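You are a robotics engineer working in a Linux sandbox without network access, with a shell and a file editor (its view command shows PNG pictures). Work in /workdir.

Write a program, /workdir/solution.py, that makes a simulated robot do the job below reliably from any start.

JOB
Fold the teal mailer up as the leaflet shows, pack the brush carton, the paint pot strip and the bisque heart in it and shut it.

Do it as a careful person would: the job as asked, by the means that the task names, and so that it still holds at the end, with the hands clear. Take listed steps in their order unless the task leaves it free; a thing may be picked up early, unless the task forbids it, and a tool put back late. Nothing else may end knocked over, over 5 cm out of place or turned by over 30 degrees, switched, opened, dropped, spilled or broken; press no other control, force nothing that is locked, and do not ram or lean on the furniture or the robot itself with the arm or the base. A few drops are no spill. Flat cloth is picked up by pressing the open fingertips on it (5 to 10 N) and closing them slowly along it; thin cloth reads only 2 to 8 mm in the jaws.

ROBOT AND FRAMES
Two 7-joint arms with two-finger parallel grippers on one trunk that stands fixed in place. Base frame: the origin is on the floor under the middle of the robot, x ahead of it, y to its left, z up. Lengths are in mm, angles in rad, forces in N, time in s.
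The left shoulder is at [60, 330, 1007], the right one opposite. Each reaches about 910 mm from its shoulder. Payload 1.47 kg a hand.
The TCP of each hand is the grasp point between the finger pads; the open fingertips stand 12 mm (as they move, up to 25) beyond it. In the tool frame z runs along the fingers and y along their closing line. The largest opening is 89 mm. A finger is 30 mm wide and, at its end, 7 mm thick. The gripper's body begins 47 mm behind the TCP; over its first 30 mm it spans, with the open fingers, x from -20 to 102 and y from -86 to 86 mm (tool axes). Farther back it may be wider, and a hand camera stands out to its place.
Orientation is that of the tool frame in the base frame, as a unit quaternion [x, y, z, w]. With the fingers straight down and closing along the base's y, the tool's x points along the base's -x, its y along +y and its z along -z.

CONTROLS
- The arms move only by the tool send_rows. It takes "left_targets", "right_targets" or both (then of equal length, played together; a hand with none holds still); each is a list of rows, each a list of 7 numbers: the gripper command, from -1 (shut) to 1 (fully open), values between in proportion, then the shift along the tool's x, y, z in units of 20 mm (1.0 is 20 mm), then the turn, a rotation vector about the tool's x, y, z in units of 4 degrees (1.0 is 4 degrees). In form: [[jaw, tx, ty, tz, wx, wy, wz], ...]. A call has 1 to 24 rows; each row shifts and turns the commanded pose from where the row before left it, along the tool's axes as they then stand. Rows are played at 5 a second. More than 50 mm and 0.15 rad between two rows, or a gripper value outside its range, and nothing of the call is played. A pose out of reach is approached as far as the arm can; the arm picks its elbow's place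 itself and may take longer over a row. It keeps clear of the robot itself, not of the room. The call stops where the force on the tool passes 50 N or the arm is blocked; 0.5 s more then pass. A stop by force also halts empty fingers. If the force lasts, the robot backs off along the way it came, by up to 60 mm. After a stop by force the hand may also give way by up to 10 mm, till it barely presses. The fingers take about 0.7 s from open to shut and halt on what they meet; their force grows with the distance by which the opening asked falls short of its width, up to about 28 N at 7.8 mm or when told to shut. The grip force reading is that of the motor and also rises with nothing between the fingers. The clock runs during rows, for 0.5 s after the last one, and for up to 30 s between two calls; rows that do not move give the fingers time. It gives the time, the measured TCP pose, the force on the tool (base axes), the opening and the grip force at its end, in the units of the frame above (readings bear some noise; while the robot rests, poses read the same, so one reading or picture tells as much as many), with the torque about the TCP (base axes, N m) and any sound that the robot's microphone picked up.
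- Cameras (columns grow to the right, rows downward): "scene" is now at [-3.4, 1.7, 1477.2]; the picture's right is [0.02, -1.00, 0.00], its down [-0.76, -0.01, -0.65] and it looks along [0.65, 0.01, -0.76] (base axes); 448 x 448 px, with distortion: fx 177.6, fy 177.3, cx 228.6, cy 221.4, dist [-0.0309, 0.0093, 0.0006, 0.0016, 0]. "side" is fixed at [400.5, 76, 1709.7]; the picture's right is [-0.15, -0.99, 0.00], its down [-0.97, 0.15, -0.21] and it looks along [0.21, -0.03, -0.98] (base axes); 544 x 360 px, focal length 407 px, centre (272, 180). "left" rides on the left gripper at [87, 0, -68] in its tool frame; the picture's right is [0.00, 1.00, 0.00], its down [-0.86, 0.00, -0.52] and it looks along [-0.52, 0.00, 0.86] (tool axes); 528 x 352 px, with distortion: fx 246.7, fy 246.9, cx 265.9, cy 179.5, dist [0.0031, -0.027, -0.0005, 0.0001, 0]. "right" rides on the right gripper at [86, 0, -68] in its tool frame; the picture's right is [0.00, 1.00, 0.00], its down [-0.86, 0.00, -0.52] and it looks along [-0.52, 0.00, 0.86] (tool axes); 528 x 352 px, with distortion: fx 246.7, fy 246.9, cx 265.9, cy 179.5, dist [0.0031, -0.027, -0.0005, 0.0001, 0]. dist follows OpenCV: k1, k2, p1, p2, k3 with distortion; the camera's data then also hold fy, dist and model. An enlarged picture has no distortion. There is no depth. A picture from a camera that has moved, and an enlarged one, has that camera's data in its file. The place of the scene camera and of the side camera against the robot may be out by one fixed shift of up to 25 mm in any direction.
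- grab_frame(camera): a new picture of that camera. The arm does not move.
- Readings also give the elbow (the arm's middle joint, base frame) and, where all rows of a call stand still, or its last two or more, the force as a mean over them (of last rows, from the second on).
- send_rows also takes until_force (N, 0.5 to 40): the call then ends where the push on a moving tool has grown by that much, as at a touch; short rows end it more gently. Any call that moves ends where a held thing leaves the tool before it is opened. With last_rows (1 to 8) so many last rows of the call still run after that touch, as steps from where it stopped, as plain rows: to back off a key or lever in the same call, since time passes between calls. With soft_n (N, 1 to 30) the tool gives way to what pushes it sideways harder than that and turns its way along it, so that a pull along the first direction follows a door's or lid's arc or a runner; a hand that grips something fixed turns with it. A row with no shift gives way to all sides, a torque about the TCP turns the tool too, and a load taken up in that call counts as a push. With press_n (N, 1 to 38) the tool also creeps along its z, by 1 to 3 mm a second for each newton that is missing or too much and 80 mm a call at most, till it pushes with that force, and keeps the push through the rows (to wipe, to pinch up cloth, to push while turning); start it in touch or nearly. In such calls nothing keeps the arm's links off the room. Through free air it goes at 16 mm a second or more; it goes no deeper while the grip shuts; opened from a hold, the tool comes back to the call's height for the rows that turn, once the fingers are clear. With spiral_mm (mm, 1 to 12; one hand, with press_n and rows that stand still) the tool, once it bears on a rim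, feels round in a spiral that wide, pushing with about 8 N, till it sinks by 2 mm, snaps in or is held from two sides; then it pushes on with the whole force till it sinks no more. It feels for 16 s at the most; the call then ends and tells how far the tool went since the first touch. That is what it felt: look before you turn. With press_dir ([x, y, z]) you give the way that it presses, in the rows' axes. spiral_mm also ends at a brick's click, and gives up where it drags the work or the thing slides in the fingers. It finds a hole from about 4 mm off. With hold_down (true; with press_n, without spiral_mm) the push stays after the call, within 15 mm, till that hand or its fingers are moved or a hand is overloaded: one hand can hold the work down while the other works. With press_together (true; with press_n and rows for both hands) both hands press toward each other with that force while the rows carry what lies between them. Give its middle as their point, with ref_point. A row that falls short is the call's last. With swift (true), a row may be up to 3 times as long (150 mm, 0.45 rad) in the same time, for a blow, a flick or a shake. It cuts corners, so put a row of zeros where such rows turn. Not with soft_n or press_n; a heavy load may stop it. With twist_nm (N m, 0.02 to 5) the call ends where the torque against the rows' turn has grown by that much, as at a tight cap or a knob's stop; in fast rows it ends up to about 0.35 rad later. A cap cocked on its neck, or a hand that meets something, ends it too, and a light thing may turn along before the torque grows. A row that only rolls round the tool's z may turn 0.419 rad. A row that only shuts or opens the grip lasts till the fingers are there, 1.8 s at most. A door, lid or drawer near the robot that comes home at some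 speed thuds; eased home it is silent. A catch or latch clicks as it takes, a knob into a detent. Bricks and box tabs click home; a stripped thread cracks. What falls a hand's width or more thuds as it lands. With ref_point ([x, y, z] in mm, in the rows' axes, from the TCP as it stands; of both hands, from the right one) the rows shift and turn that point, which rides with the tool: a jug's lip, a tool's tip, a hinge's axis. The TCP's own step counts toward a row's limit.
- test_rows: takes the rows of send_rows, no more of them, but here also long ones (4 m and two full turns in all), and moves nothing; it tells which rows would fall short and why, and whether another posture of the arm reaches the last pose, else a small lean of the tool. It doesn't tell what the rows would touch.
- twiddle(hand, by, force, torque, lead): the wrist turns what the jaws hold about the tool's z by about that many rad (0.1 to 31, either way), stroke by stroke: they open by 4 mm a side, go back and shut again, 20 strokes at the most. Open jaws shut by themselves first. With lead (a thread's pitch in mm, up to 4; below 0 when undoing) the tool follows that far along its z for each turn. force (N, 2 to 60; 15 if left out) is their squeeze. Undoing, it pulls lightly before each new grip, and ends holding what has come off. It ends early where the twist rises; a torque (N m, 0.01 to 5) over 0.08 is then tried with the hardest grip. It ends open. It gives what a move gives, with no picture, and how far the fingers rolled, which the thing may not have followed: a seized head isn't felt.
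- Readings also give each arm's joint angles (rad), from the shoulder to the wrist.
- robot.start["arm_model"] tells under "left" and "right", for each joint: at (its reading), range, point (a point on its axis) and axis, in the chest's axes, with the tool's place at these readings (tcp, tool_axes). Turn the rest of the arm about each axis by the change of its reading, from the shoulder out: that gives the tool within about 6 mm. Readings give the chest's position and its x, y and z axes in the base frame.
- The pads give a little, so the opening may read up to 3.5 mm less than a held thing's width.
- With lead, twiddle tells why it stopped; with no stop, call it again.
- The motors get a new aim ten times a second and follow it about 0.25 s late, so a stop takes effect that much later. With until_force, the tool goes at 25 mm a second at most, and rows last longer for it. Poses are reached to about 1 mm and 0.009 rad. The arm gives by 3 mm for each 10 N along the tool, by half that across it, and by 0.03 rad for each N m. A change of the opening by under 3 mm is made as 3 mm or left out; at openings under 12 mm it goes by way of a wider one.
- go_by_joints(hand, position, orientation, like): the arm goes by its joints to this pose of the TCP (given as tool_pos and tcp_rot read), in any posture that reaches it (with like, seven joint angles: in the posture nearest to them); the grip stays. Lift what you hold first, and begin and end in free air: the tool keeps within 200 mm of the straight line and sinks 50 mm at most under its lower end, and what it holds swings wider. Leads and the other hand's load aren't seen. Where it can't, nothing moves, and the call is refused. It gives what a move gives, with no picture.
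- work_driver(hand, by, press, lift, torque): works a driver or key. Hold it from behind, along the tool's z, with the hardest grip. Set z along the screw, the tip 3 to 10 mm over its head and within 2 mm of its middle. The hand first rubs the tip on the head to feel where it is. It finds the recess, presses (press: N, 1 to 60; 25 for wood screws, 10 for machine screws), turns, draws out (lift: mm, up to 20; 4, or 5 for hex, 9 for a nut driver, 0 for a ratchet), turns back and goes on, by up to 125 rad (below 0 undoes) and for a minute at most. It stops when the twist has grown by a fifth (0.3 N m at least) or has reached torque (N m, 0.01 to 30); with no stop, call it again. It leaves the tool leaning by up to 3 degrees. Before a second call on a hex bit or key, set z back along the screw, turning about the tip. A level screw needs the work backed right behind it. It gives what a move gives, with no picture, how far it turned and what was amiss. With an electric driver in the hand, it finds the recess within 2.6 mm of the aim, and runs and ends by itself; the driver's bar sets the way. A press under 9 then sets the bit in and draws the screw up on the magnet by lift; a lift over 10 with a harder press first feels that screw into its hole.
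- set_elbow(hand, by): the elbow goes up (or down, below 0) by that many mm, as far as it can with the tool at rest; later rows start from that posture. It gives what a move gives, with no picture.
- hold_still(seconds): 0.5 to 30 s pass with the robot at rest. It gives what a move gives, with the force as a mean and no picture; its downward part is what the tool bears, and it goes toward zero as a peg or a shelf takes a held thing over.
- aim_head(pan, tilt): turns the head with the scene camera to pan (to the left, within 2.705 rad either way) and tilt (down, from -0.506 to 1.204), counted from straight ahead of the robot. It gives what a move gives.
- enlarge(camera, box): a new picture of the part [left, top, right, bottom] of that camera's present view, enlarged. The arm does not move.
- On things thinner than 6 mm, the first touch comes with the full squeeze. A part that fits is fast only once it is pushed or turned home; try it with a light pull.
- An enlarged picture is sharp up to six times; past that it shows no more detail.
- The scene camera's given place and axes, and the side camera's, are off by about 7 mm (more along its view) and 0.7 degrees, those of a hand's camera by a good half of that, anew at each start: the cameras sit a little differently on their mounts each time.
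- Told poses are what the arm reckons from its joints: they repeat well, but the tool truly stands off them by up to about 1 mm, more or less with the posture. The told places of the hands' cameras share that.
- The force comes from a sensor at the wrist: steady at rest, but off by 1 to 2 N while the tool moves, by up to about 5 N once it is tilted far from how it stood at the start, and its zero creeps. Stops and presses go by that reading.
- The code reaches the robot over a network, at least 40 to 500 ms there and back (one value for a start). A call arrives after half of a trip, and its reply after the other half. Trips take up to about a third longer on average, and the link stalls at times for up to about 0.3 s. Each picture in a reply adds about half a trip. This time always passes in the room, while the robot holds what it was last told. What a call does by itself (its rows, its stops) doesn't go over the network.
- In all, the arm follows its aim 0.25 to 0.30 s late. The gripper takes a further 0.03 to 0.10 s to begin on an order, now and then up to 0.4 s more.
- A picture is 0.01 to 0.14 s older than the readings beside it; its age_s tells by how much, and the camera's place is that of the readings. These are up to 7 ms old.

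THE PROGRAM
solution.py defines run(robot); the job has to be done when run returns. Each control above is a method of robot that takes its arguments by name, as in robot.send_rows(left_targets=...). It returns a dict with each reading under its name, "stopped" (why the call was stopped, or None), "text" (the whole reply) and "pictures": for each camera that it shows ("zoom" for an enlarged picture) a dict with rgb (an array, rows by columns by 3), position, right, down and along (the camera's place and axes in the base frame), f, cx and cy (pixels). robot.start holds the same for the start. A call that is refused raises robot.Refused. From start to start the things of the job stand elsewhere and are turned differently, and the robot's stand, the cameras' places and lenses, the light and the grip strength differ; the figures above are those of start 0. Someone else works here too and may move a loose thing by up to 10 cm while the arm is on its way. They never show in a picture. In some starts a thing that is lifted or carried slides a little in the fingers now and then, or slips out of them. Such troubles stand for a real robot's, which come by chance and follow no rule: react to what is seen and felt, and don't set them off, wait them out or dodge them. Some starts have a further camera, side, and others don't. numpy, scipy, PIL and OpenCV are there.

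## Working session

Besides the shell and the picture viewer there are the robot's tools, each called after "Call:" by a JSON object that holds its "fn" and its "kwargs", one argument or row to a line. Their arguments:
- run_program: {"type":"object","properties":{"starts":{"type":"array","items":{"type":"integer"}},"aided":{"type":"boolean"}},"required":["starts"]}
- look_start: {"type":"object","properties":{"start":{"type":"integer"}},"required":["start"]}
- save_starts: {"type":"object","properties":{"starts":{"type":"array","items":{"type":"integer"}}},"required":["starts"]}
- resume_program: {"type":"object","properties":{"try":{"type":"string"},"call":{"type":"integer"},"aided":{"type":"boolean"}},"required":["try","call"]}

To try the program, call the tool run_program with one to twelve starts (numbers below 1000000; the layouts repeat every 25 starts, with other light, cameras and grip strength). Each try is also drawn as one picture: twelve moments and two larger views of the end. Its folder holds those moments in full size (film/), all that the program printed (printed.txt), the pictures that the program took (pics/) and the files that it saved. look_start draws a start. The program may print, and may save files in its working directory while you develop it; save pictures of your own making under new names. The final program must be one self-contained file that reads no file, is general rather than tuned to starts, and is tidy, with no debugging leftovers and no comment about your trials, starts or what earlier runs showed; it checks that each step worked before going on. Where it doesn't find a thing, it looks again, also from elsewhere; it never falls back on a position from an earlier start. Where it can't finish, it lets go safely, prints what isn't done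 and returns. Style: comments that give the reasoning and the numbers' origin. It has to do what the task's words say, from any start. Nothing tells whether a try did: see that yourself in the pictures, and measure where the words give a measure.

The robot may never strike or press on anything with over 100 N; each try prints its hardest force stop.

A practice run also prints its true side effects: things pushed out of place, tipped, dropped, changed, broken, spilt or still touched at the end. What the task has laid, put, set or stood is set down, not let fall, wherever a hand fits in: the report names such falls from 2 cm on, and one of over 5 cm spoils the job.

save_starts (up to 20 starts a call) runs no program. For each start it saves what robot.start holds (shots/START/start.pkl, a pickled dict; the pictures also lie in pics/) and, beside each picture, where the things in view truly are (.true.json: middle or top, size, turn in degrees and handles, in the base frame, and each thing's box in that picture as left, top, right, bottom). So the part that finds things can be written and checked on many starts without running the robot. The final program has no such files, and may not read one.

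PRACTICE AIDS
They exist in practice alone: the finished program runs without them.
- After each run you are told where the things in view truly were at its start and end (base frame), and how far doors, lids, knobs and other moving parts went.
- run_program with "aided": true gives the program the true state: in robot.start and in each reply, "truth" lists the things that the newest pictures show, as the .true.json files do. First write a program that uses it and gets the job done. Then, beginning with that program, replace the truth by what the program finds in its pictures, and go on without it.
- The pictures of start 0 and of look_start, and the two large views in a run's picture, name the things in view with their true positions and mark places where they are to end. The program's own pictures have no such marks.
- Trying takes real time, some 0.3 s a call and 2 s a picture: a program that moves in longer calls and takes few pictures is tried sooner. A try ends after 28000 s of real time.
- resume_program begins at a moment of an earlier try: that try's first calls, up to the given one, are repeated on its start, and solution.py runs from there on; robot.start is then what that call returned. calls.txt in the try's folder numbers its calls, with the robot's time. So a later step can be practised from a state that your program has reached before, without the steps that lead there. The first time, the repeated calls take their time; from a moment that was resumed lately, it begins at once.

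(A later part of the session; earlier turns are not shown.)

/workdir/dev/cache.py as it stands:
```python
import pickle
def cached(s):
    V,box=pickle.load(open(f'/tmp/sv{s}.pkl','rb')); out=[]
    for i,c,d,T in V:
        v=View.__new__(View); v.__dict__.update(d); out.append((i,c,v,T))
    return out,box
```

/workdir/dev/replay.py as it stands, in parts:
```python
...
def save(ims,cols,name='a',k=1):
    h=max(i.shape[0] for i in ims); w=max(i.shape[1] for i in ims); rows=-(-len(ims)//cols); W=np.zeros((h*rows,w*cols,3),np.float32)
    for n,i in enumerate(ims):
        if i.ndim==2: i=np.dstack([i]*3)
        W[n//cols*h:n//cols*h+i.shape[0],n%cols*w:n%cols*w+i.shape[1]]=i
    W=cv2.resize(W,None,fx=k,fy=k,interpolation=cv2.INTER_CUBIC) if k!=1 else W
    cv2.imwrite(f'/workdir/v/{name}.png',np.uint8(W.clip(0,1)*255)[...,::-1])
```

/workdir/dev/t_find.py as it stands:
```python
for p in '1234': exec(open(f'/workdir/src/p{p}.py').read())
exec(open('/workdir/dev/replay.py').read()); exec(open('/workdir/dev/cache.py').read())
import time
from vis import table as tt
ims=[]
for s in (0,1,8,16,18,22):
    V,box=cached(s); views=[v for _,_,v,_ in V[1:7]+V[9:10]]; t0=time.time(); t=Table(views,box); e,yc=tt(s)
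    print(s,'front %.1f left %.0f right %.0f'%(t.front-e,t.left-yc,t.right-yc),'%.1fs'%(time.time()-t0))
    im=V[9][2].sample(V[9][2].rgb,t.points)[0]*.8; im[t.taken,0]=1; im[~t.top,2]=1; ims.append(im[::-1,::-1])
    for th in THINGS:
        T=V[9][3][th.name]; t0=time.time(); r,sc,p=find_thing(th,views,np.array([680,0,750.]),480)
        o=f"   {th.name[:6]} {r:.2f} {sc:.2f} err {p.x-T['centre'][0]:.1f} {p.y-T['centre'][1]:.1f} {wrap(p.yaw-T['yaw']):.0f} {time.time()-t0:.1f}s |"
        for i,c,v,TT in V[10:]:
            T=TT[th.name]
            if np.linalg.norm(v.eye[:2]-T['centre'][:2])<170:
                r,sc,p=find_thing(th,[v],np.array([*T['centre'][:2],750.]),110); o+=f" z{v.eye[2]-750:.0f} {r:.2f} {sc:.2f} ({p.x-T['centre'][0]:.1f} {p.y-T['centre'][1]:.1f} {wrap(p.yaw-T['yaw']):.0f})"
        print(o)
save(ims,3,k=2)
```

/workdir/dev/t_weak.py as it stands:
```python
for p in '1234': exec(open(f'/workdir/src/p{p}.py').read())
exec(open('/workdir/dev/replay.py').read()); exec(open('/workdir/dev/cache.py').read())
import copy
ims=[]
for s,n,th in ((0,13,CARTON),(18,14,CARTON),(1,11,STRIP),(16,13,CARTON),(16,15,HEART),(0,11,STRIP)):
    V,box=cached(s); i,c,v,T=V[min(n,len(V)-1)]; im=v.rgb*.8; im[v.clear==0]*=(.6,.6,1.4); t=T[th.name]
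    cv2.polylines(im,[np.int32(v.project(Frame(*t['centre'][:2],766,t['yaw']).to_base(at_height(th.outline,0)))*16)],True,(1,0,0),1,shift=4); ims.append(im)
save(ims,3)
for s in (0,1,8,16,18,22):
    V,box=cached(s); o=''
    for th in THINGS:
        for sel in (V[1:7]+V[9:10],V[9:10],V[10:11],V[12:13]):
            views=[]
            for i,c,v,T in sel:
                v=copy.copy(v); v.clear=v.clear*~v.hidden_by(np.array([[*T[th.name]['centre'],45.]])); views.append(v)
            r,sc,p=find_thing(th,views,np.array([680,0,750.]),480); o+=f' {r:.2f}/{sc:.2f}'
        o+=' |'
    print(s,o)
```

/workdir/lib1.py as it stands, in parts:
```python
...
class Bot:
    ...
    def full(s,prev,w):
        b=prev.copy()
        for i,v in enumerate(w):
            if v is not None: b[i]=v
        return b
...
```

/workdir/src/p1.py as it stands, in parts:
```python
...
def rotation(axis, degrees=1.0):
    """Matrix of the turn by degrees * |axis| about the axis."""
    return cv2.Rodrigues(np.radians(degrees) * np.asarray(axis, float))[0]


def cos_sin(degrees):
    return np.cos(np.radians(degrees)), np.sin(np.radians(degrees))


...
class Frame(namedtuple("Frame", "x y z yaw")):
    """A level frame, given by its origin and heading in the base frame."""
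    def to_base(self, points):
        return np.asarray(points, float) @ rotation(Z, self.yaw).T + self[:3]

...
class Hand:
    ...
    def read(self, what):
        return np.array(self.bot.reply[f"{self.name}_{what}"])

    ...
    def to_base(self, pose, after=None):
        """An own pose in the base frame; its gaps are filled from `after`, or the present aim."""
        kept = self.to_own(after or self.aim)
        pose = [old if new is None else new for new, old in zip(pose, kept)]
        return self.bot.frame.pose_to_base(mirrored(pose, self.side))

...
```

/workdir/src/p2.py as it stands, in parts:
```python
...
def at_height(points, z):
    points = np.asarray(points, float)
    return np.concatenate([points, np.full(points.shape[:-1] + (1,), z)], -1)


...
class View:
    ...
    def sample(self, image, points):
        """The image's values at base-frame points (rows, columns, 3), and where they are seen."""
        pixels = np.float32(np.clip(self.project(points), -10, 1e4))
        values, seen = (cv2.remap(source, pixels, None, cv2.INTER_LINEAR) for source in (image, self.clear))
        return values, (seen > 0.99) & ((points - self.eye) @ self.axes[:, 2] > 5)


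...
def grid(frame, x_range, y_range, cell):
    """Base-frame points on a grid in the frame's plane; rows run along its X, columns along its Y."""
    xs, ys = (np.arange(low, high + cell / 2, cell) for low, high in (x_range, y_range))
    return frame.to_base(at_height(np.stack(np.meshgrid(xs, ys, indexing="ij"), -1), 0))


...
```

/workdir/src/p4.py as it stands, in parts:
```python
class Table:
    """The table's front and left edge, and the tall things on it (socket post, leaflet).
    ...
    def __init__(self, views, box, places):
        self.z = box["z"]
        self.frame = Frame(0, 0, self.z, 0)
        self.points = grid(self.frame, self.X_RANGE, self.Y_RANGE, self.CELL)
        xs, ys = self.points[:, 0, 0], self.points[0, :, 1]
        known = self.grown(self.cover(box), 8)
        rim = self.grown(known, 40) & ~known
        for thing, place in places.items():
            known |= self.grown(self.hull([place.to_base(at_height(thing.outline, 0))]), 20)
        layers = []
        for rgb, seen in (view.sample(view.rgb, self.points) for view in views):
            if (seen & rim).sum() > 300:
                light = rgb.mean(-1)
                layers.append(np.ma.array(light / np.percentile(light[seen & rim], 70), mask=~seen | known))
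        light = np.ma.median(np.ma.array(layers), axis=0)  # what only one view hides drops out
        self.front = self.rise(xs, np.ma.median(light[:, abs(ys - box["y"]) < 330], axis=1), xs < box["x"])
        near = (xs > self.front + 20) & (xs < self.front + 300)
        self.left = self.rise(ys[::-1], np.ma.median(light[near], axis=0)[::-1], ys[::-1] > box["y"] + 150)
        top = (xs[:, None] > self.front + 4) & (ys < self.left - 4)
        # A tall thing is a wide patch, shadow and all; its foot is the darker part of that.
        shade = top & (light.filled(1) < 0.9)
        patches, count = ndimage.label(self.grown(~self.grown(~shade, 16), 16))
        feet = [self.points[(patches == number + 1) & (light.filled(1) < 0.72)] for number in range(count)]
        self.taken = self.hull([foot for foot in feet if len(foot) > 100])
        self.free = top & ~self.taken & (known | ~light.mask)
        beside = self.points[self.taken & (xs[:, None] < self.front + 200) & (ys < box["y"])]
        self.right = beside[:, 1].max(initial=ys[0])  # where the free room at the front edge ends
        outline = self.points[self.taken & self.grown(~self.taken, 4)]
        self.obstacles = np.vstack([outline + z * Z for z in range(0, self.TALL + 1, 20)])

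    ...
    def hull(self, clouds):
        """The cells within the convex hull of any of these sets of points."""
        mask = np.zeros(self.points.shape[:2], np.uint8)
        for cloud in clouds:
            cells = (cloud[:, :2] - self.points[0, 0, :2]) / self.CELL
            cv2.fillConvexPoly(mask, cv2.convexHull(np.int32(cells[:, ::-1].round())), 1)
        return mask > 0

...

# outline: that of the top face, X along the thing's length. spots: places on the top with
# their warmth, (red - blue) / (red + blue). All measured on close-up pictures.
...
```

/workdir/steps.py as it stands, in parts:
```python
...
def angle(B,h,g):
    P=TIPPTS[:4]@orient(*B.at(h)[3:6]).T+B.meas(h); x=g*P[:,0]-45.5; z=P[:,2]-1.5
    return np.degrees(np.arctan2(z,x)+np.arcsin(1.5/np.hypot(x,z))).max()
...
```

View /workdir/v/a.png

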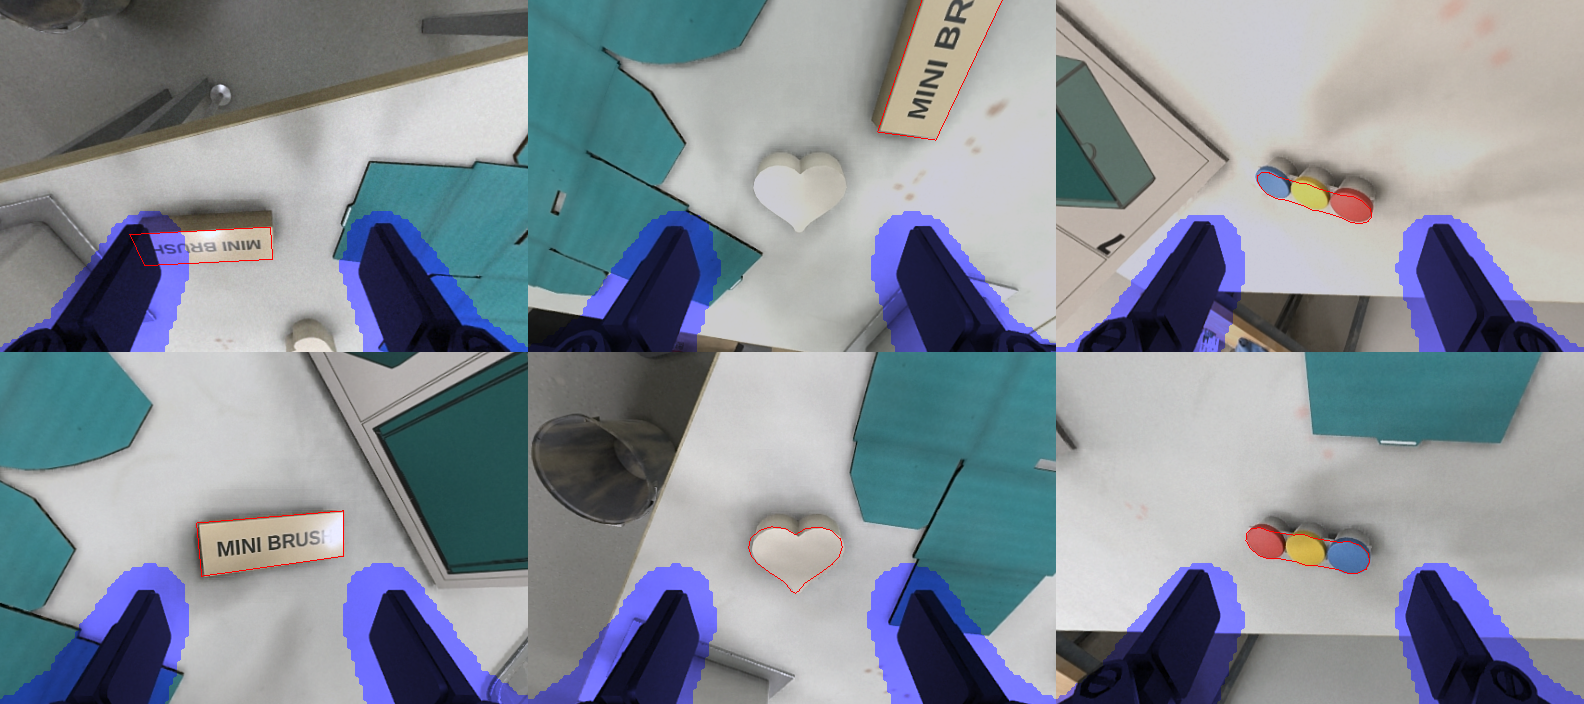

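```bash
cd /workdir && python3 - <<'E'
s=open('src/p4.py').read()
a=s.index("# outline: that of the top face"); 
s=s[:a]+'''# loops: the outlines of the top, X along the thing's length. spots: (x, y, warmth) of places on
# the top; warmth is (red - blue) / (red + blue). All measured on close-up pictures.
Thing = namedtuple("Thing", "name length width loops spots")
THING_HEIGHT = 16

CARTON = Thing("brush carton", 85, 28, (((-42.5, -14), (42.5, -14), (42.5, 14), (-42.5, 14)),),
               ((-35, 0, 0.11), (0, 0, 0.1), (35, 0, 0.11)))
STRIP = Thing("paint pot strip", 76, 24,
              tuple(tuple((x + 12 * c, 12 * s) for c, s in map(cos_sin, range(0, 360, 20))) for x in (-26, 0, 26)),
              ((-26, 0, 0.4), (0, 0, 0.4), (26, 0, -0.32)))  # a red, a yellow and a blue lid
HEART_HALF = ((2.5, -20.5), (6, -14.5), (13, -8), (20, -1), (23.5, 4.5), (24.5, 10), (23, 15.5), (18, 20.5),
              (12, 22.5), (5, 21.5))
HEART = Thing("bisque heart", 49, 45, (((0, -22.5), *HEART_HALF, (0, 18), *((-x, y) for x, y in HEART_HALF[::-1])),),
              ((-12, 9, 0.03), (12, 9, 0.03), (0, -5, 0.03)))
THINGS = (CARTON, STRIP, HEART)


def rim_of(thing):
    """Points all round a thing's top, 4 mm apart, and the outline's bearing at each."""
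    points, bearings = [], []
    for loop in thing.loops:
        corners = np.array([*loop, loop[0]]) @ (1, 1j)
        along = np.r_[0, np.cumsum(abs(np.diff(corners)))]
        behind, here, ahead = (np.interp(np.arange(2, along[-1], 4) + d, along, corners) for d in (-1, 0, 1))
        points += zip(here.real, here.imag)
        bearings += list(np.angle(ahead - behind, deg=True))
    return np.array(points), np.array(bearings)


def footprint(thing, place):
    return place.to_base(at_height(rim_of(thing)[0], 0))


def match_thing(thing, views, middle, radius, cell, yaws):
    """The best place for a thing within a radius of a point, as (score, frame). The views are
    laid into the plane of its top, where only its top's outline is the same in all of them.
    The heart has the table's colour, so it is edges that are scored, less any wrong colour."""
    pad, count = int(46 / cell), int(radius / cell)
    span = (-(pad + count) * cell, (pad + count) * cell)
    points = grid(Frame(*middle[:2], middle[2] + THING_HEIGHT, 0), span, span, cell)
    across = [cos_sin(bearing + 90) for bearing in np.arange(8) * 22.5]
    total, weight = np.zeros((9, *points.shape[:2]), np.float32), np.full(points.shape[:2], 0.1, np.float32)
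    for view in views:
        rgb, seen = view.sample(view.rgb, points)
        seen = ndimage.binary_erosion(seen, iterations=2)
        blur = max(0.7, 0.6 / cell)
        logs = np.log(cv2.GaussianBlur(rgb, (0, 0), blur) + 0.05)
        slope_x, slope_y = (cv2.Sobel(logs, -1, *order) * blur / 8 for order in ((0, 1), (1, 0)))
        strength = np.sqrt((slope_x ** 2 + slope_y ** 2).sum(-1))
        crest = strength / (cv2.dilate(strength, np.ones((3, 3))) + 1e-6)
        # An edge counts by how well it lies, and hardly by how strong it is.
        edges = [crest * (((c * slope_x + s * slope_y) ** 2).sum(-1) / (strength ** 2 + 0.02 ** 2)) ** 2
                 for c, s in across]
        red, _, blue = cv2.split(cv2.blur(rgb, (int(10 / cell),) * 2))
        total += np.array([*edges, (red - blue) / (red + blue + 0.01)]) * seen
        weight += seen
    *edges, warmth = total / weight
    rim, bearings = rim_of(thing)
    sides = [np.flatnonzero(np.round(bearings / 90) % 4 == side) for side in range(4)]

    def moved(image, point):
        i, j = np.int32(np.round(point / cell)) + pad
        return image[i:i + 2 * count + 1, j:j + 2 * count + 1]

    best = (-np.inf,)
    for yaw in yaws:
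        turn = rotation(Z, yaw)[:2, :2]
        # The geometric mean asks for all four sides; a long straight edge gives only two.
        score = np.prod([sum(moved(edges[round((bearings[i] + yaw) / 22.5) % 8], turn @ rim[i]) for i in side)
                         / len(side) for side in sides], axis=0) ** 0.25
        score -= sum(abs(moved(warmth, turn @ spot[:2]) - spot[2]) for spot in thing.spots) / 2
        i, j = np.unravel_index(score.argmax(), score.shape)
        best = max(best, (score[i, j], Frame(*points[i + pad, j + pad, :2], middle[2], yaw)))
    return best


def find_thing(thing, views, middle, radius):
    """Where a thing lies within a radius of a point, on something as high as that point."""
    rough, place = match_thing(thing, views, middle, radius, 2, range(-180, 180, 6))
    score, place = match_thing(thing, views, place[:3], 6, 0.5, place.yaw + np.arange(-7, 8))
    return rough, score, place
'''
s=s.replace("self.hull([place.to_base(at_height(thing.outline, 0))])","self.hull([footprint(thing, place)])")
open('src/p4.py','w').write(s)
s=open('dev/t_find.py').read()
s=s.replace("t=Table(views,box);","").replace("    print(s,'front","    #").replace("    im=V[9]","    #").replace("save(ims","#")
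open('dev/t_find.py','w').write(s)
s=open('dev/t_weak.py').read(); a=s.index('for s,n,th'); b=s.index('for s in (0,1')
open('dev/t_weak.py','w').write(s[:a]+s[b:])
E
python3 dev/t_find.py; python3 dev/t_weak.py
```

```text
   brush  0.50 0.46 err -0.5 0.5 1 0.8s | z296 0.52 0.66 (-1.0 1.0 1) z126 0.14 0.10 (-42.0 23.0 -61)
   paint  0.56 0.56 err 0.5 0.0 -1 0.7s | z289 0.54 0.62 (1.5 1.5 -1) z118 0.59 0.68 (-0.5 0.0 0)
   bisque 0.60 0.50 err -1.0 1.5 0 0.7s | z300 0.61 0.56 (0.5 0.5 -1) z132 0.57 0.58 (0.5 0.5 0)
   brush  0.54 0.49 err -0.5 0.0 0 0.7s | z298 0.56 0.61 (1.0 0.0 -180) z128 0.52 0.56 (1.5 0.5 0)
   paint  0.46 0.52 err 0.0 -1.5 0 0.7s | z271 0.37 0.43 (0.0 -1.5 0) z102 0.47 0.58 (-0.5 -1.5 0)
   bisque 0.60 0.53 err 1.0 -0.5 0 0.7s | z297 0.69 0.64 (0.0 -0.5 1)
   brush  0.57 0.49 err -1.0 1.5 0 0.7s | z294 0.58 0.59 (0.0 0.5 -179) z125 0.49 0.51 (0.5 0.0 -179)
   paint  0.59 0.58 err 0.0 -2.0 2 0.7s | z301 0.65 0.67 (0.0 -1.0 2) z130 0.62 0.72 (-0.5 -1.0 0)
   bisque 0.60 0.55 err 1.0 1.0 -1 0.7s | z300 0.66 0.69 (1.5 0.5 0)
   brush  0.52 0.51 err -0.5 0.5 -179 0.7s | z316 0.58 0.68 (0.5 0.0 -179) z145 0.51 0.60 (0.5 -0.5 -179)
   paint  0.52 0.56 err 1.0 -1.0 0 0.7s | z319 0.63 0.68 (1.5 0.5 0) z149 0.58 0.62 (1.5 -1.0 0)
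   bisque 0.60 0.57 err 0.0 -0.5 -1 0.7s | z293 0.62 0.69 (1.0 -0.5 0) z122 0.43 0.36 (-88.5 -8.5 58)
   brush  0.47 0.44 err -1.5 0.5 0 0.7s | z291 0.46 0.59 (-0.5 -1.0 0) z292 0.14 0.13 (-28.0 5.5 162) z124 0.19 0.14 (-68.5 15.5 147)
   paint  0.56 0.56 err -2.0 -3.0 0 0.7s | z300 0.66 0.66 (0.0 1.0 0) z130 0.58 0.67 (0.0 1.5 0)
   bisque 0.65 0.59 err -0.5 0.0 0 0.7s | z291 0.55 0.61 (1.0 -1.0 1) z292 0.62 0.57 (0.5 -0.5 1) z124 0.52 0.58 (1.5 -0.5 0)
   brush  0.52 0.47 err -0.5 0.5 0 0.8s | z311 0.63 0.67 (0.0 0.0 0) z141 0.53 0.51 (-0.5 0.5 179) z297 0.05 0.17 (-4.5 -8.5 -1)
   paint  0.62 0.62 err 0.0 -1.0 0 0.8s | z294 0.68 0.64 (0.0 -0.5 -2) z124 0.55 0.63 (1.0 -0.5 -1)
   bisque 0.63 0.55 err 0.5 1.0 0 0.7s | z297 0.69 0.69 (1.0 0.0 0)
0  0.15/0.06 0.28/0.28 0.12/0.04 0.24/0.23 | -0.16/-0.19 -0.09/-0.11 -0.18/-0.22 -0.11/-0.13 | 0.30/0.29 0.38/0.41 0.34/0.30 0.37/0.35 |
1  0.20/0.20 0.28/0.30 0.18/0.08 0.19/0.18 | -0.15/-0.16 -0.07/-0.08 -0.16/-0.20 -0.11/-0.11 | 0.30/0.26 0.41/0.39 0.32/0.24 0.40/0.31 |
8  0.14/0.09 0.36/0.36 0.13/0.09 0.27/0.32 | -0.15/-0.15 -0.10/-0.10 -0.22/-0.24 -0.10/-0.11 | 0.31/0.30 0.42/0.42 0.32/0.28 0.35/0.33 |
16  0.19/0.20 0.29/0.33 0.08/0.00 0.24/0.37 | -0.16/-0.17 -0.11/-0.12 -0.22/-0.24 -0.13/-0.13 | 0.32/0.30 0.42/0.42 0.11/0.10 0.42/0.36 |
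18  0.18/0.14 0.28/0.20 0.14/0.07 0.33/0.33 | -0.17/-0.16 -0.13/-0.09 -0.21/-0.23 -0.13/-0.20 | 0.32/0.31 0.42/0.41 0.25/0.18 0.37/0.32 |
22  0.13/0.07 0.32/0.34 0.14/0.18 0.26/0.20 | -0.15/-0.16 -0.06/-0.08 -0.15/-0.14 -0.18/-0.18 | 0.37/0.31 0.38/0.35 0.36/0.31 0.32/0.28 |
```

```bash
cd /workdir && python3 - <<'E'
s=open('src/p4.py').read()
a=s.index("    across = [cos_sin"); b=s.index("    rim, bearings = rim_of(thing)\n    sides")
s=s[:a]+'''    edges, warmth, weight = (np.zeros(points.shape[:2], kind) for kind in (np.complex64, np.float32, np.float32))
    for view in views:
        pixel = np.linalg.norm(view.eye - middle) / view.focal[0]
        rgb, seen = view.sample(cv2.GaussianBlur(view.rgb, (0, 0), 0.4 * cell / pixel), points)
        seen = ndimage.binary_erosion(seen, iterations=2)
        blur = max(0.6, 0.6 / cell)
        logs = np.log(cv2.GaussianBlur(rgb, (0, 0), blur) + 0.05)
        slopes = (cv2.Sobel(logs, -1, 0, 1) + 1j * cv2.Sobel(logs, -1, 1, 0)) * blur / 8
        strength = np.linalg.norm(slopes, axis=-1)
        crest = strength / (cv2.dilate(strength, np.ones((3, 3))) + 1e-6)
        # Squaring doubles an edge's angle: dark-to-light equals light-to-dark, and clutter cancels.
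        # Beyond a step of a few per cent its strength hardly counts.
        edges -= seen * crest * (slopes ** 2).sum(-1) / (strength ** 2 + 0.02 ** 2)
        red, _, blue = cv2.split(cv2.blur(rgb, (int(10 / cell),) * 2))
        warmth += seen * (red - blue) / (red + blue + 0.01)
        weight += seen
    edges, warmth = edges / (weight + 0.1), warmth / (weight + 0.1)
'''+s[b:]
a=s.index("        # The geometric mean asks"); b=s.index("        score -= sum(")
s=s[:a]+'''        backwards = np.complex64(np.exp(-2j * np.radians(bearings + yaw)))
        shares = [sum(moved(edges, turn @ rim[i]) * backwards[i] for i in side).real / len(side) for side in sides]
        score = np.prod(np.maximum(shares, 0), axis=0) ** 0.25  # asks for all four sides; a long edge gives two
'''+s[b:]
open('src/p4.py','w').write(s)
E
python3 dev/t_find.py; python3 dev/t_weak.py
```

```text
   brush  0.54 0.52 err -0.5 0.5 -179 0.8s | z296 0.56 0.73 (-1.0 1.0 1) z126 0.12 0.19 (-17.5 9.5 178)
   paint  0.56 0.59 err 0.5 0.0 -1 0.8s | z289 0.56 0.65 (1.5 1.5 -1) z118 0.59 0.70 (-0.5 0.0 0)
   bisque 0.64 0.58 err -1.0 1.5 0 0.6s | z300 0.64 0.60 (0.5 0.5 -1) z132 0.60 0.64 (0.5 0.5 0)
   brush  0.58 0.58 err -0.5 0.0 0 0.8s | z298 0.60 0.70 (1.0 0.0 -179) z128 0.55 0.63 (1.5 0.5 0)
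   paint  0.45 0.54 err 0.0 -1.0 0 0.7s | z271 0.38 0.46 (0.0 -1.5 0) z102 0.46 0.60 (-0.5 -1.5 0)
   bisque 0.64 0.60 err 1.0 -0.5 0 0.6s | z297 0.72 0.72 (0.0 -0.5 0)
   brush  0.61 0.59 err -1.0 1.5 0 0.7s | z294 0.61 0.68 (0.0 0.5 0) z125 0.50 0.59 (0.5 0.0 -180)
   paint  0.60 0.63 err 0.0 -1.5 1 0.7s | z301 0.67 0.71 (0.0 -0.5 1) z130 0.63 0.75 (-0.5 -1.0 1)
   bisque 0.65 0.65 err 1.0 1.0 -1 0.6s | z300 0.70 0.76 (1.5 0.5 0)
   brush  0.55 0.61 err -0.5 0.5 -179 0.7s | z316 0.61 0.74 (0.5 0.0 1) z145 0.53 0.66 (0.5 -1.0 -180)
   paint  0.50 0.57 err 1.0 -1.0 1 0.8s | z319 0.65 0.72 (1.5 0.5 0) z149 0.58 0.65 (1.5 -1.0 0)
   bisque 0.64 0.63 err 0.0 -0.5 -1 0.6s | z293 0.63 0.73 (1.0 -0.5 0) z122 0.41 0.61 (1.5 0.0 0)
   brush  0.55 0.53 err -1.5 0.5 0 0.8s | z291 0.54 0.68 (-0.5 -1.0 0) z292 0.04 0.04 (-24.5 17.5 160) z124 0.11 0.10 (-113.0 54.5 -126)
   paint  0.55 0.59 err -2.0 -3.0 0 0.8s | z300 0.69 0.70 (0.0 1.0 0) z130 0.62 0.71 (0.0 1.5 0)
   bisque 0.70 0.66 err -0.5 0.0 0 0.7s | z291 0.59 0.66 (1.0 -1.0 0) z292 0.66 0.62 (0.5 -0.5 1) z124 0.57 0.66 (1.5 -0.5 0)
   brush  0.56 0.57 err -0.5 0.5 0 0.8s | z311 0.65 0.73 (0.0 0.0 0) z141 0.55 0.57 (0.0 0.5 -180) z297 -0.01 0.07 (-3.5 -6.5 175)
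   paint  0.62 0.66 err 0.0 -1.0 0 0.8s | z294 0.70 0.67 (0.0 -0.5 -2) z124 0.58 0.67 (1.0 -0.5 -1)
   bisque 0.67 0.66 err 0.5 1.0 0 0.7s | z297 0.72 0.74 (0.5 0.0 0)
0  0.13/0.07 0.23/0.26 0.11/0.07 0.18/0.09 | -0.27/-0.26 -0.17/-0.20 -0.26/-0.24 -0.19/-0.20 | 0.26/0.27 0.33/0.36 0.32/0.31 0.33/0.30 |
1  0.09/0.07 0.19/0.29 0.22/0.10 0.14/0.18 | -0.27/-0.26 -0.16/-0.13 -0.22/-0.20 -0.22/-0.21 | 0.25/0.31 0.40/0.39 0.29/0.25 0.36/0.33 |
8  0.04/0.07 0.32/0.36 0.04/0.02 0.14/0.22 | -0.27/-0.26 -0.17/-0.13 -0.24/-0.24 -0.16/-0.16 | 0.27/0.28 0.35/0.41 0.20/0.20 0.33/0.34 |
16  0.10/0.07 0.22/0.30 0.05/0.02 0.11/0.12 | -0.28/-0.26 -0.16/-0.17 -0.26/-0.26 -0.17/-0.13 | 0.24/0.19 0.42/0.46 0.15/0.17 0.32/0.30 |
18  0.06/0.05 0.22/0.28 0.09/0.05 0.26/0.34 | -0.29/-0.26 -0.24/-0.21 -0.25/-0.24 -0.17/-0.19 | 0.25/0.26 0.37/0.35 0.22/0.20 0.28/0.26 |
22  0.06/0.06 0.20/0.31 0.09/0.09 0.12/0.07 | -0.27/-0.27 -0.16/-0.14 -0.20/-0.23 -0.23/-0.19 | 0.25/0.22 0.38/0.38 0.29/0.30 0.25/0.21 |
```

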